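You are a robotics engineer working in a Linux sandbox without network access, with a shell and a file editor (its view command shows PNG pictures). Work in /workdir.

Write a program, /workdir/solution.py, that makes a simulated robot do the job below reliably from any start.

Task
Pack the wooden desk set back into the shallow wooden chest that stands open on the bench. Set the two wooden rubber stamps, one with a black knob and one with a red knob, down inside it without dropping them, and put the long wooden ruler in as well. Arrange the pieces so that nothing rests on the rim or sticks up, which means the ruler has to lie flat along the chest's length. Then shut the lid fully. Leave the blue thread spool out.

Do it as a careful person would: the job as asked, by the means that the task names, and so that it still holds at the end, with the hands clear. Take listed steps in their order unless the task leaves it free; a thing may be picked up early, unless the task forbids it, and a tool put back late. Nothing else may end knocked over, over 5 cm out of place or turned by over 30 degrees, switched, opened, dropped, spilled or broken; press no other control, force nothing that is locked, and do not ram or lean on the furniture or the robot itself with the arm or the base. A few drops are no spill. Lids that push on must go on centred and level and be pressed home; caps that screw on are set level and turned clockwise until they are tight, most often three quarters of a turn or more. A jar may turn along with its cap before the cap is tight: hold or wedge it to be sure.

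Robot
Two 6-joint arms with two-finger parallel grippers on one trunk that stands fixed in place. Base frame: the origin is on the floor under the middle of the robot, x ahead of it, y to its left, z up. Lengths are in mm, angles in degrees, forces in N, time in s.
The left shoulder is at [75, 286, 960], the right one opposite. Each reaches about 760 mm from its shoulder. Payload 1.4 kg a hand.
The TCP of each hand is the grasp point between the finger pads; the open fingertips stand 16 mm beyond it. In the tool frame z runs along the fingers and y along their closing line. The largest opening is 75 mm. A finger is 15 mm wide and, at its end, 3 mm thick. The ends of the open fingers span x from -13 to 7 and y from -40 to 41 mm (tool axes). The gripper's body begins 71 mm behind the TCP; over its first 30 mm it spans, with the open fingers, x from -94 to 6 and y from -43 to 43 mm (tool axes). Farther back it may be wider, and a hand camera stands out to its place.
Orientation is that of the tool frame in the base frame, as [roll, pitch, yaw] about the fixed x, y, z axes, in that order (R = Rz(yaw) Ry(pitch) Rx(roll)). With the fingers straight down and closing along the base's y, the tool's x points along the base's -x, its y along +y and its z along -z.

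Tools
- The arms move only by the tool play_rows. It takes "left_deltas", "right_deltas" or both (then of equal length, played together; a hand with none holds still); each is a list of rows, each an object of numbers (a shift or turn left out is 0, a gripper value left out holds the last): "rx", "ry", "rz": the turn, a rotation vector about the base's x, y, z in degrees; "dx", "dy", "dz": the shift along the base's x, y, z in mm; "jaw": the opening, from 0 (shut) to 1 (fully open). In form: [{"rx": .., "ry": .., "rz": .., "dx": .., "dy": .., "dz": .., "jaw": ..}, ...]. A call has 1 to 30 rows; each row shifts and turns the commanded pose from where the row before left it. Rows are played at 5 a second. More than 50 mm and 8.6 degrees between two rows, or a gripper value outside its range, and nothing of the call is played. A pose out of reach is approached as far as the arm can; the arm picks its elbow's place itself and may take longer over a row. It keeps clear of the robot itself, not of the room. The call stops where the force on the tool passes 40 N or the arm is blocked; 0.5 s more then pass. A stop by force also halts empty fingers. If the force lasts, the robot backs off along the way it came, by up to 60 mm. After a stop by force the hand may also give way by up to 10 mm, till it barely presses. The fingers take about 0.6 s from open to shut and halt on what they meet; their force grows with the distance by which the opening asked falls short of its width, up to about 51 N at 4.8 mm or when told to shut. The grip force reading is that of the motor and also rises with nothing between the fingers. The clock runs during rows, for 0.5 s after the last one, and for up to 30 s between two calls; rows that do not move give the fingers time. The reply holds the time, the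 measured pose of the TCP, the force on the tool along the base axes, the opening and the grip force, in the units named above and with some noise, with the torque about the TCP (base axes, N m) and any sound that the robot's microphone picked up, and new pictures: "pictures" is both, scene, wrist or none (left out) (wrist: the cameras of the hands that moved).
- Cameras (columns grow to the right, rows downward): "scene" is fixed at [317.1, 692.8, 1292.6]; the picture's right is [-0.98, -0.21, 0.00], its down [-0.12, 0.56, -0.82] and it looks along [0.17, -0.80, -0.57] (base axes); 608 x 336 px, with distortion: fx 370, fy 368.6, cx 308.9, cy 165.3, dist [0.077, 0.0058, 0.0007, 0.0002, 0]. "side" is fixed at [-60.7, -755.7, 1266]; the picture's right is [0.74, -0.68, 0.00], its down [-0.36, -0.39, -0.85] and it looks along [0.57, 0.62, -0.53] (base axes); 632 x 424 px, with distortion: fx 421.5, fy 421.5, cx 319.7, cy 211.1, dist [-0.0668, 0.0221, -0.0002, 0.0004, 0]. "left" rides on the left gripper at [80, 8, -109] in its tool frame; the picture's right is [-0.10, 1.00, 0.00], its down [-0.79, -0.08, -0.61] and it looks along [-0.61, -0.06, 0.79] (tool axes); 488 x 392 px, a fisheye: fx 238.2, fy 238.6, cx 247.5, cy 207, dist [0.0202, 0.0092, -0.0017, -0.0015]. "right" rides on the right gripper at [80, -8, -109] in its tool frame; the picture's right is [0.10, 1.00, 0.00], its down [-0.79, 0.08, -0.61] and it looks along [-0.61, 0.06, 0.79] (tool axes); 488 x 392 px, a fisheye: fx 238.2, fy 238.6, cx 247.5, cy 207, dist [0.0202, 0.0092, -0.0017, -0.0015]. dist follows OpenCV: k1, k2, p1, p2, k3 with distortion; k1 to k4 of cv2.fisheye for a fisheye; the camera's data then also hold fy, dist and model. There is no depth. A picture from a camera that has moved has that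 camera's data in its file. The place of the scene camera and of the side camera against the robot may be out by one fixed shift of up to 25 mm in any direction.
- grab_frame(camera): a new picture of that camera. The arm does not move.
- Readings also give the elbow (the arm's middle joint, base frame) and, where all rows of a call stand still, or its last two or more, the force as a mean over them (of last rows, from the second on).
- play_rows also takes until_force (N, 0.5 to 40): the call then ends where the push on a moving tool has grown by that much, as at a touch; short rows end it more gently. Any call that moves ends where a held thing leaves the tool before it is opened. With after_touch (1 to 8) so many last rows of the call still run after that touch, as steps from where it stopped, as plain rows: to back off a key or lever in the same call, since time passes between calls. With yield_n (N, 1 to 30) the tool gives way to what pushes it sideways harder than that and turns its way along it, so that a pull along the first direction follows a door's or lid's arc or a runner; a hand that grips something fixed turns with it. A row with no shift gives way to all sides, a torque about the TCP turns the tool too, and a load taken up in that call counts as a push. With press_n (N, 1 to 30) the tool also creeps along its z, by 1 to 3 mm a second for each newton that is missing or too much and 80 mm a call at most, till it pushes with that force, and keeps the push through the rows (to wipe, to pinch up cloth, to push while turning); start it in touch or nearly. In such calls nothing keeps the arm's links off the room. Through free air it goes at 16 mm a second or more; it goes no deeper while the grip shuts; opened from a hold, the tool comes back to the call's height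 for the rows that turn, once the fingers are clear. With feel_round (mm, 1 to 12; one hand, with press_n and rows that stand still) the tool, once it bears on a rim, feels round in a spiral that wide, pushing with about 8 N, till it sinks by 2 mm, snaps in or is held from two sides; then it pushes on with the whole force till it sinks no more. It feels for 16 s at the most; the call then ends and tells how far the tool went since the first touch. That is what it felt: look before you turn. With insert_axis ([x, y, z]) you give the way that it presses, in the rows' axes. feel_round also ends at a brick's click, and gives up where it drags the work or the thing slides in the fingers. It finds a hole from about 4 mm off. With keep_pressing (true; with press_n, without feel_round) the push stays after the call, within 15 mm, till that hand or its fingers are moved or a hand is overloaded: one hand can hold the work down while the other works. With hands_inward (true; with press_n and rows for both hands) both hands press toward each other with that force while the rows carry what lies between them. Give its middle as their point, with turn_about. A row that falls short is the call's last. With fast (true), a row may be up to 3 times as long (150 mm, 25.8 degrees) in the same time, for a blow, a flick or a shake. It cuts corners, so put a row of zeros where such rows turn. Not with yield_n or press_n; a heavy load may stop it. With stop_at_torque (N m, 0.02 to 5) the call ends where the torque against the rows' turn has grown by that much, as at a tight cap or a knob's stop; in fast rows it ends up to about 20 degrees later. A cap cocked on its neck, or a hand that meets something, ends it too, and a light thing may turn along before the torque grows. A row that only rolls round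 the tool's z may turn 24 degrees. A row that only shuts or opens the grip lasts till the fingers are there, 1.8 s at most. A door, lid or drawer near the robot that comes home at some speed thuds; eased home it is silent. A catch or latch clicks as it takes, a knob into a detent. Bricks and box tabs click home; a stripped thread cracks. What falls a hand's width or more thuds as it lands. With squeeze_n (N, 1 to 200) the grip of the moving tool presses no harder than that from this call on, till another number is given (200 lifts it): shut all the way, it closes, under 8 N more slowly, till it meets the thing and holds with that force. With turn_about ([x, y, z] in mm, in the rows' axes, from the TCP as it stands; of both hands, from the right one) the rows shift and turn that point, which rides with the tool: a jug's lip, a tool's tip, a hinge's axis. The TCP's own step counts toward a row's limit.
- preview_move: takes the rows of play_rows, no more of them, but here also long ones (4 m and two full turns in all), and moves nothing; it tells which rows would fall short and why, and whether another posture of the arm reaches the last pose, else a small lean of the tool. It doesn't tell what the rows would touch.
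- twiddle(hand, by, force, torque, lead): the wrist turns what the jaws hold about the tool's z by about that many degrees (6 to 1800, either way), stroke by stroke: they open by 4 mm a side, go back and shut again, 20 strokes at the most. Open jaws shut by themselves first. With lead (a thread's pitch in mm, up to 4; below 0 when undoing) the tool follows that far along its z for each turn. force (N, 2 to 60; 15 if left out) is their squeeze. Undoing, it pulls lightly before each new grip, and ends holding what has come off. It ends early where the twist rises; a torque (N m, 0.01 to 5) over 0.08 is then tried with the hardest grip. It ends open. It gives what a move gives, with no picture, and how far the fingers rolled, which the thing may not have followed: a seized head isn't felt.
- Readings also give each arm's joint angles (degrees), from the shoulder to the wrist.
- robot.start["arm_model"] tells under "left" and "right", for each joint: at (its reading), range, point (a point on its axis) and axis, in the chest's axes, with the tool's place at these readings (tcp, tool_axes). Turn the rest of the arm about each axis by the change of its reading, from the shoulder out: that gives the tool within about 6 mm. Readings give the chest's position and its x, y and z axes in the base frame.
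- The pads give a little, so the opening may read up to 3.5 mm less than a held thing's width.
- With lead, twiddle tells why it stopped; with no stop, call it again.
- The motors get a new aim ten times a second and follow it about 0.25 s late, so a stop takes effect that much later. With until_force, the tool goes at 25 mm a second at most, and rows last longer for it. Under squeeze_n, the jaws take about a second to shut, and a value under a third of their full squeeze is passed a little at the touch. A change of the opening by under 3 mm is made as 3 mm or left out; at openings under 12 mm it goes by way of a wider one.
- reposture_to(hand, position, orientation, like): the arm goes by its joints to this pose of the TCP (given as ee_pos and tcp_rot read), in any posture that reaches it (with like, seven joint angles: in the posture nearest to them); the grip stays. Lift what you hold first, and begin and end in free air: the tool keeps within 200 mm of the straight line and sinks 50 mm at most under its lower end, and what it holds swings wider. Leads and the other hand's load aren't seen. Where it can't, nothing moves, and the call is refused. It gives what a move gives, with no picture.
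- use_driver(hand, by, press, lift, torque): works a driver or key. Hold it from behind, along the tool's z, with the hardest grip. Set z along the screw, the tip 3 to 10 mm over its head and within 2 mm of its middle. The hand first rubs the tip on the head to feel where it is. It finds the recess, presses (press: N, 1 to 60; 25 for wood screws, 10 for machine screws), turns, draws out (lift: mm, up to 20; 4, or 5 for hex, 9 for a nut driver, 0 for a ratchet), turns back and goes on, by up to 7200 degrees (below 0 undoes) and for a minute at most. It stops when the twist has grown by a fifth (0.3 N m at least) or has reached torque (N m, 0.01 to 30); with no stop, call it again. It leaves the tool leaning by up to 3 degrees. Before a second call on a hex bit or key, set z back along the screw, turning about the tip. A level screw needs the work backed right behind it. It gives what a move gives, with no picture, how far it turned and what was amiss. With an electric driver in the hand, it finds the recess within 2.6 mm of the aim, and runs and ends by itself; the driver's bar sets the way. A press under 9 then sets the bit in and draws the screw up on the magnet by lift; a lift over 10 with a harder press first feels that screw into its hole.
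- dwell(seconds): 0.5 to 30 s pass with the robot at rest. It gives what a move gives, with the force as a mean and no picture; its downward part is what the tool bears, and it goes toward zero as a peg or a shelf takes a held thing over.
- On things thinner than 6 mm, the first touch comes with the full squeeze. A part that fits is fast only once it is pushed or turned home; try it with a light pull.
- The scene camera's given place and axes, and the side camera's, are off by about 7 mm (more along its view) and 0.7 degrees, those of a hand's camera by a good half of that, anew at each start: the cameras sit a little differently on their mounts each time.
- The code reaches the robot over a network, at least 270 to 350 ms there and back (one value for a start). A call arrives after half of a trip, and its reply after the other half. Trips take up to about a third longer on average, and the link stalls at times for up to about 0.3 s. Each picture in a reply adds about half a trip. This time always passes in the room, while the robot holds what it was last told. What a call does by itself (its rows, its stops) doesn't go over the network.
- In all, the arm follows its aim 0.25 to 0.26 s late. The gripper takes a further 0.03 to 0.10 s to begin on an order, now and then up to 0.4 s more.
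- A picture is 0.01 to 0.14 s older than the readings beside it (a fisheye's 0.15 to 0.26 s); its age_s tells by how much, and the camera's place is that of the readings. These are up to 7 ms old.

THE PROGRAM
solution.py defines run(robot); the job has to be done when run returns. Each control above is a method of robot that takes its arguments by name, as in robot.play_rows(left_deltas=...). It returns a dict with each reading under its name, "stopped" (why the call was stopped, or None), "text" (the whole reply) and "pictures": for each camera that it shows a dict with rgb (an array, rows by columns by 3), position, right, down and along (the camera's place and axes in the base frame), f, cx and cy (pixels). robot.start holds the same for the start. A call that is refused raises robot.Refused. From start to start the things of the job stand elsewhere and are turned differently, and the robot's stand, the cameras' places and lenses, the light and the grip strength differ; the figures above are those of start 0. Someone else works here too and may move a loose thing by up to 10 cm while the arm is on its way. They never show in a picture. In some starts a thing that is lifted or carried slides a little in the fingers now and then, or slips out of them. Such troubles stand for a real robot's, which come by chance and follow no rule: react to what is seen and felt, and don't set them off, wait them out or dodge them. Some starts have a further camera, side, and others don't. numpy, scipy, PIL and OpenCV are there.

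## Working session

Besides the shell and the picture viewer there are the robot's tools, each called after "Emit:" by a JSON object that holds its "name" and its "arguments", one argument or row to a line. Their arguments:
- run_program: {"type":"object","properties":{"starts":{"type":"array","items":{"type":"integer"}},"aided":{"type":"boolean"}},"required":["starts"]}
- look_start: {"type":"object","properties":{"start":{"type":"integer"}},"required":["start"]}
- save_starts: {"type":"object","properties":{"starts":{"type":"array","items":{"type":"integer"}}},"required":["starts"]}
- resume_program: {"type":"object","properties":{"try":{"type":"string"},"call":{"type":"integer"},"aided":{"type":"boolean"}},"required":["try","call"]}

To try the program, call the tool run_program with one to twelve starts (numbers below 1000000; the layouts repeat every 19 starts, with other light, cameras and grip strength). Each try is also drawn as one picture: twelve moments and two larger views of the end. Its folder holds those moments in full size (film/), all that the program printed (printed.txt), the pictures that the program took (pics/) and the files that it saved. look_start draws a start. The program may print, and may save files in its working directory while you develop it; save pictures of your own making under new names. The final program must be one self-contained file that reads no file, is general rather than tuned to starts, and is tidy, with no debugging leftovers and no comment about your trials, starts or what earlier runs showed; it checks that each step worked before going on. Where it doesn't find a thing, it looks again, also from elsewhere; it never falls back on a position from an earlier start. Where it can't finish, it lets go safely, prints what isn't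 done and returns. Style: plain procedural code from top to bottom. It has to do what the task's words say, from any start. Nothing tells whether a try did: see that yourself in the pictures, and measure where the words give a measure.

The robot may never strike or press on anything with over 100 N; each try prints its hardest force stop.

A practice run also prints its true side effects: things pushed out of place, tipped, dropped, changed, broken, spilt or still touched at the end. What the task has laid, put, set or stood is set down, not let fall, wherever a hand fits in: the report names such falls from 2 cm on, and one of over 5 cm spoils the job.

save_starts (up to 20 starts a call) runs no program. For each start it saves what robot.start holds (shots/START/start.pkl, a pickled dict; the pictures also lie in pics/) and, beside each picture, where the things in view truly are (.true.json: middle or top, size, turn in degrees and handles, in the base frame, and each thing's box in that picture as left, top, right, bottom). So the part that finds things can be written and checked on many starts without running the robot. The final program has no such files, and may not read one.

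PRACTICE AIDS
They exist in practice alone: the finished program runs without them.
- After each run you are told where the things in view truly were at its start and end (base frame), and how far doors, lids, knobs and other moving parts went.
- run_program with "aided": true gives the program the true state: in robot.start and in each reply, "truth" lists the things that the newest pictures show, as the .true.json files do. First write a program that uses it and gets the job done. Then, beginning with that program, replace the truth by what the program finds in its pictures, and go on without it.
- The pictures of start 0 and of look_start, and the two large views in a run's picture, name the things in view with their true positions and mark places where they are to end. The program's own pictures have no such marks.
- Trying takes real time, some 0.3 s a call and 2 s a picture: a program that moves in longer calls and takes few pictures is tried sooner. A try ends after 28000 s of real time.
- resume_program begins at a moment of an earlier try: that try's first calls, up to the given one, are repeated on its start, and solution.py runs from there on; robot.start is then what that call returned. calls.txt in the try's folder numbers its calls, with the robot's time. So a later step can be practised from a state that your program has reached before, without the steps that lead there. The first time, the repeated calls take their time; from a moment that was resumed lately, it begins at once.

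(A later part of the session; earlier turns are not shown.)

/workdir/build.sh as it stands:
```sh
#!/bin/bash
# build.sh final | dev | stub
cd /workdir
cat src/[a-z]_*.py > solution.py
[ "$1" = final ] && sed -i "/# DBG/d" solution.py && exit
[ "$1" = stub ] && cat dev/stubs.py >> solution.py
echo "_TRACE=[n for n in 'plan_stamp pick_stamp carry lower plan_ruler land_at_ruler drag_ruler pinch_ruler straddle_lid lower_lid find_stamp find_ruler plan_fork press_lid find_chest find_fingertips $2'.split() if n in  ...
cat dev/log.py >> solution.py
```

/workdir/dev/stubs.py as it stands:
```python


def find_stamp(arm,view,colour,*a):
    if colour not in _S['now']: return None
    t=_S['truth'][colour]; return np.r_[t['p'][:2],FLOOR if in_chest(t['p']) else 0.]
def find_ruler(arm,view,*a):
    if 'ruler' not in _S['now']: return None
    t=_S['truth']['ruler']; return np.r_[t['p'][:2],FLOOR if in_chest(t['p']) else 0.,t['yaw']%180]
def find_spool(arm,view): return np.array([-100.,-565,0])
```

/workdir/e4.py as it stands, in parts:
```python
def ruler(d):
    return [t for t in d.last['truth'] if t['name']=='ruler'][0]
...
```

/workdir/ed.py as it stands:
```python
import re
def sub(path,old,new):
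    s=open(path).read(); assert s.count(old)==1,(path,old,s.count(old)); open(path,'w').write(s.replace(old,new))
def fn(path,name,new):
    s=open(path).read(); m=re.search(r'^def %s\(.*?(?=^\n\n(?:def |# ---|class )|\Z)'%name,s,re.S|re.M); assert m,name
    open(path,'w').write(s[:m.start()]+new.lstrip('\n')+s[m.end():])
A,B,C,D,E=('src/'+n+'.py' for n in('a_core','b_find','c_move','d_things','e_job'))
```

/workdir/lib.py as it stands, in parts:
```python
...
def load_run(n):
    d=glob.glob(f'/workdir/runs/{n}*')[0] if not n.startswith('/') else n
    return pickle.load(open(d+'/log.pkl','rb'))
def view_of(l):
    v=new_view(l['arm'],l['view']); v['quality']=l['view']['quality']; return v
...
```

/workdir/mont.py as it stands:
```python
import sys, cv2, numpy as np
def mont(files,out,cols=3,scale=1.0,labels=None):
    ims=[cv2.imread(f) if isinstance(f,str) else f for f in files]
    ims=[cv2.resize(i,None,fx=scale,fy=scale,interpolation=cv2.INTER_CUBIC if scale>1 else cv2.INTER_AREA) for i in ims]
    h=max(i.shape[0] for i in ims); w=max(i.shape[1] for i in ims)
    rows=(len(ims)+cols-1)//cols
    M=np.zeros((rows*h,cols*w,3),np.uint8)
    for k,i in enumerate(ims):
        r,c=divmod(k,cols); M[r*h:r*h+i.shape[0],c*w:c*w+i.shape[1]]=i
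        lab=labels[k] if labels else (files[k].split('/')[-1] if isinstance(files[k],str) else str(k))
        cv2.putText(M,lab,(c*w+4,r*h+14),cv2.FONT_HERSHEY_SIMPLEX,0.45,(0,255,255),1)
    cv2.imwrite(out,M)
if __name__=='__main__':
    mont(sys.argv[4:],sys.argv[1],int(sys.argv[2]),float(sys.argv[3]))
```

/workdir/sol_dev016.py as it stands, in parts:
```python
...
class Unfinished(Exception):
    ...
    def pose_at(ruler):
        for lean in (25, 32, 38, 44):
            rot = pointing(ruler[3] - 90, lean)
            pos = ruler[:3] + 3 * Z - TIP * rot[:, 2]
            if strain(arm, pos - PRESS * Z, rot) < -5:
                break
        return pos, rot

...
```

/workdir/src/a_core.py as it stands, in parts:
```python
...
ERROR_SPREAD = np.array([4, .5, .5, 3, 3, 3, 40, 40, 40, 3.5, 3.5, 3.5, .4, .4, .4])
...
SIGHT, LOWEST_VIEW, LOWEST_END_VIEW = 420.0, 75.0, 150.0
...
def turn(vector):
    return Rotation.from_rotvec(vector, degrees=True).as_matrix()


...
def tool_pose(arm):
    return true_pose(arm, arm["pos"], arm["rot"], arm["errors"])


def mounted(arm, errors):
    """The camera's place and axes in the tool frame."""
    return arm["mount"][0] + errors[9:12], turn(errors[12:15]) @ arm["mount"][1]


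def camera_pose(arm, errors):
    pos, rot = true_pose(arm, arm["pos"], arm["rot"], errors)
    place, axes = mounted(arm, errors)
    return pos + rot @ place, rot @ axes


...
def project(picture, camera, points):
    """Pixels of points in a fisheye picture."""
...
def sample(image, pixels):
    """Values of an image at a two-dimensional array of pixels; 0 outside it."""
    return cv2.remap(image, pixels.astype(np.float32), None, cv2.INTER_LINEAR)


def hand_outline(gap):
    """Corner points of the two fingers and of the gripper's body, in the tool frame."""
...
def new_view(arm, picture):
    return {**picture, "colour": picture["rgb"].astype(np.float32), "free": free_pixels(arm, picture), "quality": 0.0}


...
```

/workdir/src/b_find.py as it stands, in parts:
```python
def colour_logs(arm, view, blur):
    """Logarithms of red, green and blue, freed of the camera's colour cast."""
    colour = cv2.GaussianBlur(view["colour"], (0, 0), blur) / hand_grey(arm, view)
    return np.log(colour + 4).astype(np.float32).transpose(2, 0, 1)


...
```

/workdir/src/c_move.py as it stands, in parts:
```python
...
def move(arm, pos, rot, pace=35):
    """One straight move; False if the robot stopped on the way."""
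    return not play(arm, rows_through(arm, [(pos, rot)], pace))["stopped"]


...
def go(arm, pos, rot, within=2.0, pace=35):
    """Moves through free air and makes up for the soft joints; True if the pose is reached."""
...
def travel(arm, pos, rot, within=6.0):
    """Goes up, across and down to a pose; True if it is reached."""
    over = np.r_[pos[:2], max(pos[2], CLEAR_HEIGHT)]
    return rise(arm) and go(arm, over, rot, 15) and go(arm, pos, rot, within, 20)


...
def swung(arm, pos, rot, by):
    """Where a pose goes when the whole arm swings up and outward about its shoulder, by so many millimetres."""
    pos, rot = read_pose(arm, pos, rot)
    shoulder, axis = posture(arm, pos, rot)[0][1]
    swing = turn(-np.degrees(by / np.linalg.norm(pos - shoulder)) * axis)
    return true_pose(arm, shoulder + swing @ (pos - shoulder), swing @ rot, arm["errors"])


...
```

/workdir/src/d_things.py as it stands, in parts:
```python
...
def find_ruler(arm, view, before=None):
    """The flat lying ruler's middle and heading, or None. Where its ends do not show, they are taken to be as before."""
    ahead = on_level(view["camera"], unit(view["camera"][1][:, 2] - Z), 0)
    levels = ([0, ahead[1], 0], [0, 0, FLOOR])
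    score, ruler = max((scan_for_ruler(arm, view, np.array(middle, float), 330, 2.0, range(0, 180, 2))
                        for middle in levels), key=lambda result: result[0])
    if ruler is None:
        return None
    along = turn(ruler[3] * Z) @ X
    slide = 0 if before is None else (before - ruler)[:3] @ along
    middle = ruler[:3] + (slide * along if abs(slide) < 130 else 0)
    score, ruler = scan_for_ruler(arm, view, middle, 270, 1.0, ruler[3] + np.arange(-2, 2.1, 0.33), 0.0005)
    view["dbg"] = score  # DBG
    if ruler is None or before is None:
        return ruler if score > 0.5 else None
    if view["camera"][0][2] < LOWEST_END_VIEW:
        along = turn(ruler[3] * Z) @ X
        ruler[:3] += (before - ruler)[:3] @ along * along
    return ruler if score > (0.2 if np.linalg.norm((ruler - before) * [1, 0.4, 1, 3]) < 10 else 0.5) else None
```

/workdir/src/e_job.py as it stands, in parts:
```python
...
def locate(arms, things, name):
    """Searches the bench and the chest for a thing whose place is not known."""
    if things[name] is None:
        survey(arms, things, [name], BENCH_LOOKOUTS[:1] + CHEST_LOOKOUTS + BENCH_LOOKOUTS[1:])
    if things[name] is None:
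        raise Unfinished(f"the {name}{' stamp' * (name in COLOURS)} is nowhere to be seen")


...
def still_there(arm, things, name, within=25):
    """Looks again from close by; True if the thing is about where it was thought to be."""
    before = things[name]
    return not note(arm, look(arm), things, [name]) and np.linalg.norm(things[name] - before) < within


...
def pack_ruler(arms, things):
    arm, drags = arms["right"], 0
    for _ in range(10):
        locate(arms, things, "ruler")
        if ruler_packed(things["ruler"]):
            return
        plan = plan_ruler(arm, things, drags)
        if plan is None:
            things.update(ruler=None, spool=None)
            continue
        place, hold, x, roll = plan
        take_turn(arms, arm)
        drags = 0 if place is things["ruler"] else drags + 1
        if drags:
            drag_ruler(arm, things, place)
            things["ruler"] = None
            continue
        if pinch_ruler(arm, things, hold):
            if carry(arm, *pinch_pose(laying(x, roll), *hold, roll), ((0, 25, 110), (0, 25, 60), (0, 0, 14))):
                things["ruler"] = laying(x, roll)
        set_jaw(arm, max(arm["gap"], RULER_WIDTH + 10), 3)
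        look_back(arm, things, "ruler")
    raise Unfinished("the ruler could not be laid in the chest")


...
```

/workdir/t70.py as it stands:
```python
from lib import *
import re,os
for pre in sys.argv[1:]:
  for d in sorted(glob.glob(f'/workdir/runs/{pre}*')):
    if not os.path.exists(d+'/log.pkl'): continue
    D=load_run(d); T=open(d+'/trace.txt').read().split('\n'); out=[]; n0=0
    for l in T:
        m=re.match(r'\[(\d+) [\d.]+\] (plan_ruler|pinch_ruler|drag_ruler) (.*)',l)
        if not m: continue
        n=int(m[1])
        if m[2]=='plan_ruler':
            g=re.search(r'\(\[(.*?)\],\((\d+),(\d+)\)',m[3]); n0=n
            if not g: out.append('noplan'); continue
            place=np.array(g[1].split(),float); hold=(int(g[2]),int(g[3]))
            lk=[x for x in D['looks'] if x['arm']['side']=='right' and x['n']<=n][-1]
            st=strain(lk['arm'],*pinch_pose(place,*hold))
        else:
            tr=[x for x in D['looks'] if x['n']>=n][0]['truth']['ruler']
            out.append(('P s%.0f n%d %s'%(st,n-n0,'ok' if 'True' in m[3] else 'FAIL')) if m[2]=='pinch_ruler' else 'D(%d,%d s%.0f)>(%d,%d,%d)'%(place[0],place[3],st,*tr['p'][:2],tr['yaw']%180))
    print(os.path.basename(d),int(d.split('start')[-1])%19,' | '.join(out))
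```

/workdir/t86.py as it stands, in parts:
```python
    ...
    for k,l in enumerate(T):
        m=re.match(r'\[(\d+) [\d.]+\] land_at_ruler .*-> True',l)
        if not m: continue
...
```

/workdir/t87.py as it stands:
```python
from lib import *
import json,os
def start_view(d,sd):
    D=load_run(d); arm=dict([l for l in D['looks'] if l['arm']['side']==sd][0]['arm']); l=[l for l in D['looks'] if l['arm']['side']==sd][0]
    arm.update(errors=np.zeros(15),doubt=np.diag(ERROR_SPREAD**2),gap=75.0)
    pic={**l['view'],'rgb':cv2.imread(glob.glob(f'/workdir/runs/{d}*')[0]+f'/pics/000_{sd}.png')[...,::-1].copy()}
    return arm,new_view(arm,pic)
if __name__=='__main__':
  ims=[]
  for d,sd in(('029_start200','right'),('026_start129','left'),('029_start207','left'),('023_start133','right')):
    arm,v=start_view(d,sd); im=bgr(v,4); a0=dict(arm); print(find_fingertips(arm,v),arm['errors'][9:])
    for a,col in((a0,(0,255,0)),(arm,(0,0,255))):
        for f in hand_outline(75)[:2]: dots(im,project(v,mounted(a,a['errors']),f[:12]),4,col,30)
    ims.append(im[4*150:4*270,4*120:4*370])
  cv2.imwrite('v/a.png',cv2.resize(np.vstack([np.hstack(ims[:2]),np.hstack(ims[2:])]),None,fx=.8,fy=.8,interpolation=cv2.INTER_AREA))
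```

View /workdir/v/a.png

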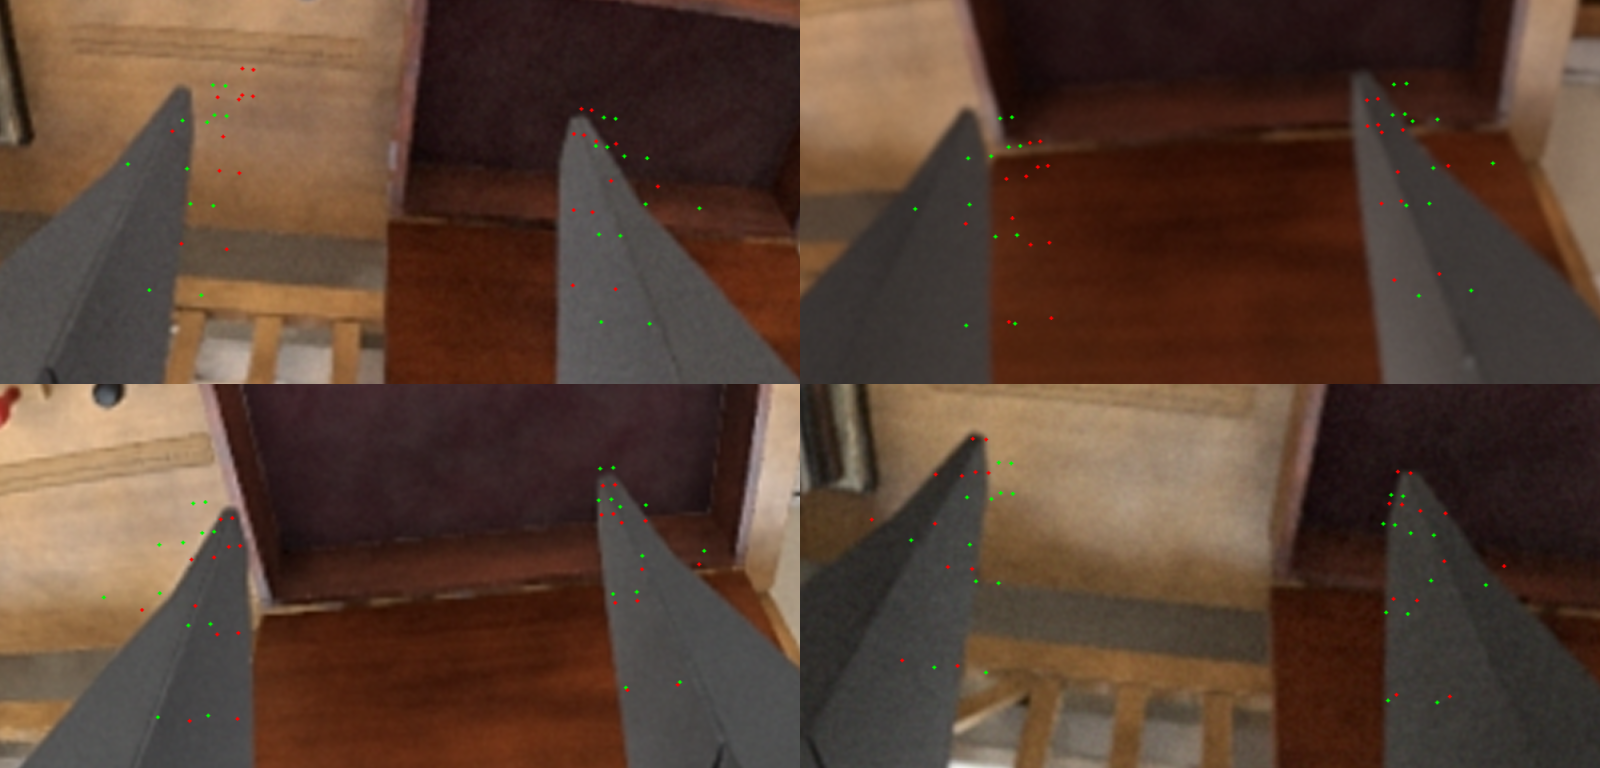

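```bash
cd /workdir && cat > t88.py <<'EOF'
from t87 import *
for d,sd in(('029_start200','right'),('026_start129','left')):
    arm,view=start_view(d,sd)
    red, green, _ = colour_logs(arm, view, 0.7)
    grey = np.clip(0.2 - (red - green), 0, 0.2)
    window = np.dstack(np.meshgrid(np.arange(-96, 96), np.arange(-75, 117))) / 3
    for finger in hand_outline(arm["gap"])[:2]:
        corners = project(view, mounted(arm, arm["errors"]), finger)
        pixel = corners[:4].mean(0)
        shape = np.zeros((96, 96), np.float32)
        for piece in (corners[:8], corners[4:12]):
            cv2.fillConvexPoly(shape, cv2.convexHull(np.rint((piece - pixel) * 3 + [48, 27]).astype(np.int32)), 1)
        w=sample(grey, pixel + window)
        m = cv2.matchTemplate(w, shape, cv2.TM_CCOEFF_NORMED); c=cv2.matchTemplate(w, shape, cv2.TM_CCOEFF)
        b=cv2.minMaxLoc(m); b2=cv2.minMaxLoc(m*(c>c.max()/2)); print(b[1],b[3],'patch spread',w[b[3][1]:b[3][1]+96,b[3][0]:b[3][0]+96].std(),'|',b2[1],b2[3],cv2.minMaxLoc(c)[3])
EOF
python t88.py
```

```text
0.9778189659118652 (84, 15) patch spread 0.0 | 0.9617171287536621 (14, 58) (13, 60)
0.9560861587524414 (16, 50) patch spread 0.08939659 | 0.9560861587524414 (16, 50) (16, 52)
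0.9640516042709351 (86, 88) patch spread 0.0 | 0.9282222390174866 (13, 51) (13, 54)
0.9435092210769653 (11, 46) patch spread 0.08109195 | 0.9435092210769653 (11, 46) (13, 54)
```

```bash
cd /workdir && cat > /tmp/e.py <<'EOF'
from ed import *
fn(B,'find_fingertips','''
def find_fingertips(arm, view):
    """Corrects the camera's mount by where the two grey fingertips show; True if both do, and plausibly."""
    red, green, _ = colour_logs(arm, view, 0.7)
    grey = np.clip(0.2 - (red - green), 0, 0.2)
    window = np.dstack(np.meshgrid(np.arange(-120, 120), np.arange(-99, 141))) / 3
    tips, misses = [], []
    for finger in hand_outline(arm["gap"])[:2]:
        corners = project(view, mounted(arm, arm["errors"]), finger)
        pixel = corners[:4].mean(0)
        shape = np.zeros((96, 96), np.float32)
        for piece in (corners[:8], corners[4:12]):
            cv2.fillConvexPoly(shape, cv2.convexHull(np.rint((piece - pixel) * 3 + [48, 27]).astype(np.int32)), 1)
        contrast, match = (cv2.matchTemplate(sample(grey, pixel + window), shape, method)
                           for method in (cv2.TM_CCOEFF, cv2.TM_CCOEFF_NORMED))
        _, likeness, _, best = cv2.minMaxLoc(match * (contrast > 0.1 * shape.var() * shape.size))
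        if likeness < 0.8:
            return False
        tips.append(finger[:4].mean(0))
        misses += [(best[0] - 72) / 3, (best[1] - 72) / 3]
    now = project(view, mounted(arm, arm["errors"]), np.array(tips))
    slopes = np.array([(project(view, mounted(arm, arm["errors"] + 0.01 * e), np.array(tips)) - now).ravel() / 0.01
                       for e in np.eye(15)]).T
    weight = np.linalg.inv(slopes @ arm["doubt"] @ slopes.T + 0.8 * np.eye(4))
    arm["dbg"] = (misses, misses @ weight @ misses, likeness)  # DBG
    if misses @ weight @ misses > 30:
        return False
    gain = arm["doubt"] @ slopes.T @ weight
    arm["errors"] = arm["errors"] + gain @ misses
    arm["doubt"] = arm["doubt"] - gain @ slopes @ arm["doubt"]
    return True
''')
EOF
python /tmp/e.py; cat > t88.py <<'EOF'
from t87 import *
seen=set(); M=[]
for d in sorted(glob.glob('/workdir/runs/0[12]*')):
    nm=os.path.basename(d)
    if not os.path.exists(d+'/log.pkl') or nm[9:] in seen or int(nm[:3])<14: continue
    seen.add(nm[9:]); D=load_run(d)
    for sd in('left','right'):
        try: arm,v=start_view(nm,sd)
        except Exception as e: continue
        ok=find_fingertips(arm,v); e0=arm['errors'][9:12]; s=''; dev=[]
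        for l in [l for l in D['looks'] if l['arm']['side']==sd and l['arm']['gap']>73][:5]:
            a=dict(arm,errors=np.zeros(15),doubt=np.diag(ERROR_SPREAD**2),gap=l['arm']['gap'])
            if find_fingertips(a,new_view(a,l['view'])): dev.append(a['errors'][9:12]-e0)
        M.append((ok,arm.get('dbg',(0,0,0))[1],np.abs(dev).max() if dev else 0,len(dev),*e0))
        if not ok or M[-1][1]>10 or M[-1][2]>3 or len(dev)<2: print(nm,sd,ok,e0,'chi %.1f'%M[-1][1],'dev',np.round(dev,1).tolist())
M=np.array(M); print(len(M),M.mean(0),M.std(0))
EOF
python t88.py | cut -c1-200
```

```text
014_start105 left True [-0.3 -1.   4.1] chi 2.3 dev [[0.3, 0.0, -0.0], [0.4, -0.7, -1.6], [-1.4, -2.1, 4.0], [-0.6, -0.8, 0.6]]
014_start106 right True [-2.9  1.   2.3] chi 6.2 dev [[0.1, 0.4, -1.7]]
014_start109 right True [ 5.5 -5.4 -2.4] chi 20.3 dev [[0.2, -0.0, -0.6]]
014_start112 left True [-8.3 -2.2 14.3] chi 28.0 dev []
014_start115 right True [-12.6   2.3   5.2] chi 19.9 dev [[0.8, 0.4, 0.2]]
016_start119 right True [-9.1  0.   5.9] chi 11.5 dev [[0.1, -0.1, -0.6], [1.5, 0.1, -1.7], [0.3, -0.2, 0.3], [0.5, 0.1, 0.7]]
016_start124 right True [1.3 0.3 2.3] chi 2.9 dev [[0.3, 0.5, -1.4]]
019_start127 right True [ 9.2  1.5 -2.6] chi 19.7 dev [[-1.2, 0.0, -1.9]]
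019_start128 left True [-12.5  -2.3   7.5] chi 22.1 dev [[-0.0, -0.3, 0.9], [0.7, -0.3, -2.1], [-0.6, -0.8, 1.9]]
023_start133 right True [-9.2  2.4  7.9] chi 16.6 dev [[-0.4, 0.2, -1.1]]
023_start134 right True [ 3.8  7.2 -0.1] chi 6.2 dev [[0.5, 0.2, -0.7], [-0.5, 0.4, 3.3]]
023_start144 left True [-10.2  -0.8  10.5] chi 22.4 dev [[-0.0, -0.2, -0.2], [0.9, -0.3, -2.5], [0.9, -0.0, -1.7]]
023_start146 right True [ 2.  -1.5  1.8] chi 2.5 dev [[0.7, 0.2, -0.1], [1.2, -0.0, -1.1], [1.1, 0.2, 1.2], [0.1, 0.2, 3.4]]
026_start148 right False [0. 0. 0.] chi 0.0 dev [[-2.5, 4.9, -0.7], [-1.6, 4.5, -2.1]]
028_start182 left True [-1.2 -1.8 -0.4] chi 2.1 dev [[0.4, -0.3, 1.4], [0.3, -0.7, -0.1], [-0.4, -1.8, 3.6], [-0.0, -1.0, 1.3]]
029_start201 left True [-4.2 -6.5  7.3] chi 13.8 dev [[-1.0, -0.8, -0.6]]
029_start201 right True [ 2.4 -1.9  1.2] chi 3.2 dev [[0.4, 0.0, -0.8]]
029_start202 right True [3.5 2.4 3.8] chi 3.4 dev [[-0.2, 0.4, -1.2]]
029_start204 right True [2.3 1.6 0.2] chi 5.8 dev [[0.7, 0.3, 0.5]]
029_start207 left True [ 7.8 -2.  -6.5] chi 12.2 dev [[0.4, -0.4, 0.8], [0.6, -0.5, -0.9], [0.5, -0.3, 0.0], [-0.3, -0.6, -0.3]]
108 [ 1.   5.3  1.6  2.9 -0.6  0.6  1.6] [0.1 4.9 0.8 1.1 4.1 2.7 3.3]
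```

```bash
cd /workdir && cat > /tmp/e.py <<'EOF'
from ed import *
sub(B,'misses @ weight @ misses > 30','misses @ weight @ misses > 50')
fn(E,'land_at_ruler','''
def touch_down(arm, pos, rot):
    """Goes down to a pose and on, step by step, till the fingertips bear on something; True if they do.

    It is a swing about the shoulder, for the soft arm skids outward when it is sent straight down.
    """
    depth, height = 4, np.inf
    for _ in range(6):
        if not move(arm, *swung(arm, pos, rot, -depth), 6):
            return False
        before, height = height, tool_pose(arm)[0][2]
        if before - height < 2:
            return True
        depth = max(4, 9 + 1.5 * (pos[2] - height))
    return False


def land_at_ruler(arm, things, pose_at):
    """Closes in on the ruler and presses the fingertips down by it; False if it has moved meanwhile."""
    pos, rot = swung(arm, *pose_at(things["ruler"]), 20)
    if not travel(arm, pos + 58 * Z, rot):
        return False
    for within in (25, 8):
        if camera_pose(arm, arm["errors"])[0][2] > LOWEST_VIEW and not still_there(arm, things, "ruler", within):
            return False
        pose = pose_at(things["ruler"])
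        arrived = go(arm, *swung(arm, *pose, 20), 3, 15)
    return arrived and touch_down(arm, *pose)
''')
sub('t70.py',"tr=[x for x in D['looks'] if x['n']>=n][0]['truth']['ruler']","tr=([x for x in D['looks'] if x['n']>=n]+D['looks'][-1:])[0]['truth']['ruler']")
EOF
python /tmp/e.py; python t70.py 029 | cut -c1-260;  awk '/plan_ruler/{f=1} f' runs/029_start201/trace.txt | grep -E "plan_ruler|land_at|drag_ruler|pinch_ruler|MOVED|look#" | sed 's/ bl(.*ru(/ ru(/; s/ lid 92.0//; s/ right//' | cut -c1-130 | head -32; awk '/plan_ruler/{f=1} f' runs/029_start200/trace.txt | sed 's/ bl(.*ru(/ ru(/; s/ lid 92.0//; s/ right//' | cut -c1-150 | tail -n +121 | grep -v " go "
```

```text
029_start191 1 D(-30,90 s-22)>(-24,-419,89) | P s-19 n11 ok
029_start197 7 P s-22 n18 ok
029_start199 9 D(-35,90 s-26)>(-28,-418,89) | P s-17 n17 ok
029_start200 10 D(-30,90 s-20)>(-20,-400,90) | P s-7 n12 FAIL | D(-35,90 s-23)>(-23,-399,91) | P s-6 n11 FAIL | D(-35,90 s-21)>(-26,-399,90) | P s-10 n13 FAIL | D(-35,90 s-20)>(-26,-399,90) | P s-9 n14 FAIL | D(-35,90 s-19)>(-34,-458,91) | D(-35,90 s-20)>(-34,
029_start201 11 D(-25,75 s-7)>(-31,-416,83) | D(-35,75 s-15)>(-41,-414,81) | D(-25,75 s-7)>(-23,-408,76) | D(-25,75 s-6)>(-29,-405,75) | P s-7 n12 ok
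029_start202 12 P s-23 n12 ok
029_start204 14 D(-35,90 s-23)>(-29,-418,89) | P s-20 n11 ok
029_start207 17 D(-40,90 s-21)>(-42,-417,89) | P s-26 n11 ok
[98 227.6] plan_ruler  0 -> ([ -25. -402.    0.   75.],(100,30),-32,25) at [-263.3 -524.3  533.1] gap 56.2
[104 243.7]   look#22 [  35.1 -422.1   91.3] q 0.71 inn [2.  4.5 2.9] gap 75.0 ru(0,-425,0 y-90 t0)
[109 255.2] land_at_ruler   -> True at [  19.8 -428.5   15.5] gap 75.0
[110 258.6] MOVED ruler [   0. -425.] [ -23. -418.] -95.0
[111 261.4] drag_ruler  [ -25. -402.    0.   75.] -> None at [   0.6 -403.3   31. ] gap 75.0
[114 268.3]   look#23 [ -58.  -394.7  220.2] q 0.71 inn [ 0.6  1.8 -0.2] gap 75.0 ru(-31,-416,0 y-97 t0)
[114 268.3] plan_ruler  1 -> ([ -35. -402.    0.   75.],(100,25),-24,30) at [ -58.  -394.7  220.2] gap 75.0
[118 278.1]   look#24 [   1.5 -418.5   86.7] q 0.69 inn [-0.3  1.4  0.2] gap 75.0 ru(-31,-416,0 y-97 t0)
[120 283.5]   look#25 [   4.2 -417.4   31.6] q 0.58 inn [0.7 0.5 0.6] gap 75.0 ru(-31,-416,0 y-97 t0)
[122 289.9] land_at_ruler   -> True at [  -8.2 -420.5   17.9] gap 74.9
[124 295.6] drag_ruler  [ -35. -402.    0.   75.] -> None at [ -10.3 -406.9   31.1] gap 75.0
[127 302.3]   look#26 [ -55.6 -399.6  219.9] q 0.71 inn [ 0.  -1.  -1.1] gap 75.0 ru(-41,-414,0 y-99 t0)
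[127 302.3] plan_ruler  2 -> ([ -25. -402.    0.   75.],(100,30),-32,25) at [ -55.6 -399.6  219.9] gap 75.0
[131 312.1]   look#27 [ -38.7 -410.8   89.9] q 0.71 inn [0.8 1.  0.3] gap 75.0 ru(-41,-414,0 y-99 t0)
[133 317.0]   look#28 [ -34.6 -413.4   31.9] q 0.66 inn [1.5 0.  0.7] gap 75.0 ru(-41,-414,0 y-99 t0)
[137 326.8] land_at_ruler   -> True at [ -47.4 -414.4   21.5] gap 75.0
[138 329.2] MOVED ruler [ -39. -414.] [ -21. -409.] -104.0
[139 332.0] drag_ruler  [ -25. -402.    0.   75.] -> None at [ -25.7 -400.5   29.6] gap 75.0
[142 338.7]   look#29 [ -57.2 -398.3  218.2] q 0.72 inn [-0.1 -1.  -1. ] gap 75.0 ru(-23,-408,0 y-104 t0)
[142 338.7] plan_ruler  3 -> ([ -25. -402.    0.   75.],(100,30),-32,25) at [ -57.2 -398.3  218.2] gap 75.0
[146 348.7]   look#30 [  11.4 -416.4   88.4] q 0.61 inn [ 2.5 -2.3  1.1] gap 75.0 ru(-23,-408,0 y-104 t0)
[150 359.5] land_at_ruler   -> True at [   3.1 -415.7   18.1] gap 74.9
[152 364.6] drag_ruler  [ -25. -402.    0.   75.] -> None at [  -5.4 -402.3   28.8] gap 75.0
[155 371.6]   look#31 [ -58.3 -396.2  220.1] q 0.72 inn [-1.9  1.5 -0.8] gap 75.0 ru(-29,-405,0 y-105 t0)
[155 371.6] plan_ruler  4 -> ([ -26.6 -407.3    0.    75. ],(100,25),-24,30) at [ -58.3 -396.2  220.1] gap 75.0
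[159 383.1]   look#32 [ -39.2 -511.9   86. ] q 0.62 inn [ 0.  -0.2 -0.1] gap 60.1 ru(-29,-405,0 y-105 t0)
[161 389.9]   look#33 [ -41.2 -514.7   28.7] q 0.00 inn [ 0.  -0.1 -0. ] gap 60.1 ru(-29,-405,0 y-105 t0)
[164 402.5] land_at_ruler   -> True at [ -48.8 -513.    16.4] gap 60.1
[167 409.6] pinch_ruler  (100,25) -> True at [ -49.7 -513.6   17.1] gap 32.9
[173 426.2]   look#34 [ -30.4 -146.8  141.6] q 0.61 inn [ 2.7 -7.5 -4.8] gap 32.9 ru(-22,-41,104 y-89 t30)
[180 448.1]   look#35 [ -33.9 -168.7  162.1] q 0.66 inn [3.8 2.3 2.8] gap 43.8 ru(-37,-66,12 y-87 t0)
[183 457.6]   look#36 [ -73.6 -158.9  210.9] q 0.65 inn [-2.1  0.5  0. ] gap 43.8 ru(-37,-66,12 y-87 t0)
[223 594.7]   look#47 [   7.3 -401.    31.6] q 0.81 inn [-0.3 -0.3 -0.2] gap 75.0 ru(-34,-458,0 y-89 t0)
[223 594.7] find_ruler 1.17/0.00 [ -28.  -403.9    0.    90.6] -> [ -37.  -404.     0.    90.6] 
[223 594.7] land_at_ruler   -> False at [   7.3 -401.    31.6] gap 75.0
[223 594.7] drag_ruler  [ -35. -402.    0.   90.] -> None at [   7.3 -401.    31.6] gap 75.0
[226 602.5]   look#48 [ -60.7 -401.9  209.8] q 0.67 inn [ 0.8 -0.  -0.7] gap 75.0 ru(-34,-458,0 y-89 t0)
[226 602.5] find_ruler 1.53/0.00 None -> [ -31.  -461.9    0.    90.6] 
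[226 602.5] plan_ruler  1 -> ([ -35. -402.    0.   90.],(100,20),-24,20) at [ -60.7 -401.9  209.8] gap 75.0
[230 612.8]   look#49 [ -27.7 -458.6   90.9] q 0.76 inn [0.1 1.3 0.6] gap 75.0 ru(-34,-458,0 y-89 t0)
[230 612.8] find_ruler 1.57/0.00 [ -31.  -461.9    0.    90.6] -> [ -37.  -460.9    0.    90.6] 
[232 617.8]   look#50 [ -32.9 -460.2   32. ] q 0.77 inn [-0.3  0.4 -0.2] gap 75.0 ru(-34,-458,0 y-89 t0)
[232 617.8] find_ruler 1.10/0.00 [ -37.  -460.9    0.    90.6] -> [ -36.  -460.9    0.    90.3] 
[234 623.6] land_at_ruler   -> True at [ -50.8 -461.6   13.1] gap 75.0
[236 630.1] drag_ruler  [ -35. -402.    0.   90.] -> None at [ -27.5 -397.9   34.1] gap 75.0
[238 636.7] END ru(-34,-458,0 y-89 t0)
```

```bash
cd /workdir && cat > t89.py <<'EOF'
# moves by someone else: jumps of a thing while the hand is not touching it
from lib import *
import os
for d in sorted(glob.glob('/workdir/runs/0[12]*')):
    nm=os.path.basename(d)
    if not os.path.exists(d+'/log.pkl') or int(nm[:3])<14: continue
    D=load_run(d); c=D['c']; last=None; prev=None
    for j,(name,k,r) in enumerate(D['log']):
        e=[e for e in r.get('truth',[]) if e['name']=='ruler']
        tcp=np.array(r['right_ee_pos'])-c
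        if e:
            p=np.array(e[0]['centre'])-c
            if last is not None and np.linalg.norm(p-last[0])>15 and p[2]<5 and last[0][2]<5 and r['right_finger_gap']>40 and min(tcp[2],last[2][2])>22:
                print(nm,'call',j+1,'(since',last[1]+1,') t',r['t'],last[0][:2],'->',p[:2],e[0]['yaw'],'tcp',last[2].round(),tcp.round(),'gap',r['right_finger_gap'])
            last=(p,j,tcp)
EOF
python t89.py | cut -c1-190
```

```text
014_start109 call 145 (since 144 ) t 257.5 [   0. -425.] -> [   4. -400.] -86.0 tcp [  -8. -425.   36.] [  -3. -396.   25.] gap 74.9
014_start109 call 146 (since 145 ) t 259.3 [   4. -400.] -> [ -30. -399.] -86.0 tcp [  -3. -396.   25.] [ -40. -396.   41.] gap 74.9
014_start112 call 141 (since 140 ) t 238.9 [   0. -425.] -> [ -13. -401.] -90.0 tcp [  -9. -425.   33.] [ -11. -396.   23.] gap 75.0
014_start112 call 142 (since 141 ) t 240.5 [ -13. -401.] -> [ -29. -403.] -89.0 tcp [ -11. -396.   23.] [ -34. -397.   47.] gap 75.0
014_start113 call 100 (since 99 ) t 177.6 [   0. -425.] -> [   6. -406.] -88.0 tcp [  -6. -434.   36.] [  -2. -411.   23.] gap 74.6
014_start113 call 101 (since 100 ) t 179.2 [   6. -406.] -> [ -28. -401.] -90.0 tcp [  -2. -411.   23.] [ -41. -406.   38.] gap 74.6
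014_start115 call 161 (since 160 ) t 268.9 [   0. -425.] -> [   6. -403.] -88.0 tcp [  -7. -425.   41.] [  -6. -400.   28.] gap 74.9
014_start115 call 162 (since 161 ) t 270.5 [   6. -403.] -> [ -20. -403.] -87.0 tcp [  -6. -400.   28.] [ -36. -401.   46.] gap 74.9
016_start119 call 68 (since 67 ) t 122.8 [   0. -425.] -> [  62. -416.] -91.0 tcp [  -2. -472.   85.] [  -0. -474.   28.] gap 53.0
016_start122 call 105 (since 104 ) t 190.8 [   0. -425.] -> [   1. -405.] -90.0 tcp [  -6. -427.   38.] [ -12. -405.   26.] gap 74.4
016_start122 call 106 (since 105 ) t 192.7 [   1. -405.] -> [ -36. -400.] -92.0 tcp [ -12. -405.   26.] [ -53. -399.   40.] gap 74.6
016_start123 call 104 (since 103 ) t 188.1 [   0. -425.] -> [  -8. -405.] -91.0 tcp [  -7. -432.   40.] [ -18. -408.   29.] gap 74.9
016_start123 call 105 (since 104 ) t 189.9 [  -8. -405.] -> [ -39. -401.] -91.0 tcp [ -18. -408.   29.] [ -52. -403.   47.] gap 74.9
016_start124 call 128 (since 127 ) t 231.8 [   0. -425.] -> [  84. -442.] -88.0 tcp [  -8. -428.   89.] [  -5. -422.   32.] gap 74.9
019_start117 call 90 (since 89 ) t 169.1 [   0. -425.] -> [  64. -445.] -92.0 tcp [  -8. -429.   82.] [  -4. -427.   26.] gap 74.7
019_start117 call 91 (since 90 ) t 170.2 [  64. -445.] -> [  86. -452.] -94.0 tcp [  -4. -427.   26.] [  -4. -427.   26.] gap 74.7
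019_start122 call 97 (since 96 ) t 182.1 [   0. -425.] -> [  -2. -402.] -89.0 tcp [  -5. -428.   38.] [ -14. -404.   26.] gap 74.6
019_start122 call 98 (since 97 ) t 184.0 [  -2. -402.] -> [ -41. -398.] -89.0 tcp [ -14. -404.   26.] [ -53. -400.   43.] gap 74.9
019_start128 call 128 (since 127 ) t 226.9 [   0. -425.] -> [ -11. -403.] -89.0 tcp [ -10. -426.   38.] [ -12. -399.   26.] gap 74.6
019_start128 call 129 (since 128 ) t 228.5 [ -11. -403.] -> [ -31. -402.] -89.0 tcp [ -12. -399.   26.] [ -36. -399.   51.] gap 74.8
019_start129 call 70 (since 69 ) t 127.5 [   0. -425.] -> [ -17. -480.] -90.0 tcp [   0. -473.   90.] [  -2. -474.   29.] gap 53.5
022_start120 call 65 (since 64 ) t 124.3 [   0. -425.] -> [  68. -461.] -90.0 tcp [   4. -440.   84.] [   2. -441.   29.] gap 74.9
023_start129 call 67 (since 66 ) t 125.0 [   0. -425.] -> [ -47. -475.] -89.0 tcp [  12. -481.   88.] [  17. -480.   26.] gap 58.6
026_start134 call 110 (since 109 ) t 253.8 [   0. -425.] -> [  26. -471.] -90.0 tcp [  35. -427.   98.] [  40. -425.   41.] gap 74.5
026_start134 call 128 (since 127 ) t 295.1 [  26. -471.] -> [  -4. -405.] -91.0 tcp [  18. -473.   26.] [ -15. -398.   27.] gap 74.5
026_start139 call 65 (since 64 ) t 150.0 [   0. -425.] -> [  76. -481.] -89.0 tcp [   2. -440.   85.] [   3. -442.   27.] gap 75.0
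029_start199 call 103 (since 102 ) t 234.8 [   0. -425.] -> [ -18. -420.] -91.0 tcp [  19. -428.   25.] [  -2. -409.   26.] gap 74.8
029_start200 call 222 (since 221 ) t 593.6 [ -25. -398.] -> [ -34. -458.] -89.0 tcp [  17. -406.  102.] [   0. -405.   41.] gap 75.0
```

```bash
cd /workdir && cat > t90.py <<'EOF'
# along error of the ruler in low views
from lib import *
import os
from multiprocessing import Pool
LOWEST_END_VIEW=0
def f(d):
    D=load_run(d); out=[]; L=D['looks']
    for i,l in enumerate(L):
        t=l['truth'].get('ruler'); z=l['view']['camera'][0][2]
        if t is None or t['foot']>5 or l['caller']!='still_there' or l['arm']['gap']<58 or tool_pose(l['arm'])[0][2]>110: continue
        v=view_of(l); true=np.r_[t['p'][:2],0,t['yaw']%180]; s=[]
        for sh in(-5,55,-65):
            r=find_ruler(l['arm'],v,true+[0,sh,0,0]); s.append(None if r is None else round((r-true)[1]))
        out.append(('P' if l['arm']['gap']<70 else 'D',round(z),os.path.basename(d)[:3]+'_start'+os.path.basename(d)[9:],i,s,round(v.get('dbg',0),1)))
    return out
ds=[d for pre in sys.argv[1:] for d in sorted(glob.glob(f'/workdir/runs/{pre}*')) if os.path.exists(d+'/log.pkl')]
with Pool(2) as p: R=sorted(sum(p.map(f,ds),[]),key=lambda r:r[:2])
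pickle.dump(R,open('LOW.pkl','wb'))
for k in'PD':
    for lo,hi in((0,100),(100,150),(150,300)):
        r=[x for x in R if x[0]==k and lo<=x[1]<hi]; print(k,lo,len(r),' '.join('%d:%s'%(x[1],','.join(map(str,x[4]))) for x in r if any(e is None or abs(e+5)>12 for e in x[4])))
EOF
time OMP_NUM_THREADS=1 python t90.py 026 028 029
```

```text
P 0 8 77:None,None,None 88:-5,55,-65 90:-7,52,-66 90:-6,53,-64 92:-6,50,-62 94:None,None,-66 94:-6,53,-65 96:-6,52,-64
P 100 24 101:-5,55,-65 105:-5,55,-65 109:-5,55,-65 110:-5,55,-65 113:-5,55,-65 115:-5,55,-65 116:-5,55,-65 117:-5,55,-65 118:-5,55,-65 118:-5,55,-65 118:-5,55,-65 119:-5,55,-65 120:-5,55,-65 121:-5,55,-65 124:-5,55,-65 126:-5,54,-64 126:-5,55,-65 126:-5,55,-65 128:-5,54,-65 128:-5,55,-65 131:-5,55,-65 131:-5,55,-65 147:-5,54,-64 147:-5,55,-65
P 150 29 150:-5,54,-64 185:-24,-24,-7 185:-6,12,-12
D 0 20 77:-4,54,-63 77:-5,54,-64 78:-5,54,-63 86:None,None,None 86:-5,55,-65 88:-5,55,-65 88:-5,55,-65 88:-5,55,-65 88:-5,55,-65 89:-5,55,-65 91:-5,55,-65 91:-5,55,-65 92:-5,55,-65 92:-5,54,-63 92:-5,55,-65 93:-5,55,-64 94:-5,55,-65 94:-5,55,-64 94:-5,55,-65 96:-5,55,-64
D 100 24 103:-5,55,-65 104:-5,55,-65 104:-5,55,-65 105:-5,55,-65 105:-5,55,-65 105:-5,55,-65 117:-5,55,-65 118:-5,55,-65 122:-5,55,-65 123:-5,55,-65 123:-5,55,-65 132:-5,55,-65 132:-5,54,-64 134:-5,54,-64 135:-6,50,-62 138:-5,54,-63 145:-5,55,-65 147:-5,55,-64 147:-5,55,-65 147:-5,55,-65 148:-5,55,-65 148:-5,55,-65 149:-5,55,-65 149:-5,55,-65
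D 150 16 150:-5,55,-65
real	3m4.589s
user	5m20.629s
sys	0m16.924s
```

```bash
cd /workdir && sed -i 's/^LOWEST_END_VIEW=0/import lib; lib.LOWEST_END_VIEW=0/' t90.py && time OMP_NUM_THREADS=1 python t90.py 026 028 029
```

```text
P 0 8 77:None,None,None 88:-6,-6,-25 90:-8,-8,-19 92:-6,-5,-38 94:None,None,None
P 100 24 118:-5,-4,-27 119:-5,-4,-36 120:-5,-5,-37 124:-5,-5,-63 126:-5,17,-43 126:-5,5,-65 126:-7,-46,-46 128:-7,-7,-63 128:-5,2,-52 131:-5,-3,-64 131:-5,5,-65
P 150 29 185:-24,-24,-7 185:-6,12,-12
D 0 20 77:-5,21,-7 77:-7,16,-9 78:-5,10,-37 86:None,None,None
D 100 24 118:-5,26,-10 122:-5,17,-8 123:-5,13,-36 123:-5,26,-5 138:-5,-4,-36
D 150 16 
real	3m13.341s
user	5m35.600s
sys	0m17.223s
```

```bash
cd /workdir && cat > /tmp/e.py <<'EOF'
from ed import *
sub(D,'''    if view["camera"][0][2] < LOWEST_END_VIEW:
        along = turn(ruler[3] * Z) @ X
        ruler[:3] += (before - ruler)[:3] @ along * along
''','''    along = turn(ruler[3] * Z) @ X
    slide = (before - ruler)[:3] @ along
    if view["camera"][0][2] < LOWEST_END_VIEW and abs(slide) < 20:
        ruler[:3] += slide * along
''')
sub(E,'''    for _ in range(10):
        locate(arms, things, "ruler")''','''    for _ in range(14):
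        locate(arms, things, "ruler")''')
EOF
python /tmp/e.py; sed -i 's/for sh in(-5,55,-65)/for sh in(-5,)/; s/^import lib; lib.LOWEST_END_VIEW=0//' t90.py; time OMP_NUM_THREADS=1 python t90.py 019 022 023; ./build.sh dev
```

```text
P 0 10 
P 100 21 
P 150 15 
D 0 38 79:-62 95:None 95:71 96:None
D 100 22 
D 150 26 
real	1m16.483s
user	2m1.720s
sys	0m7.610s
```

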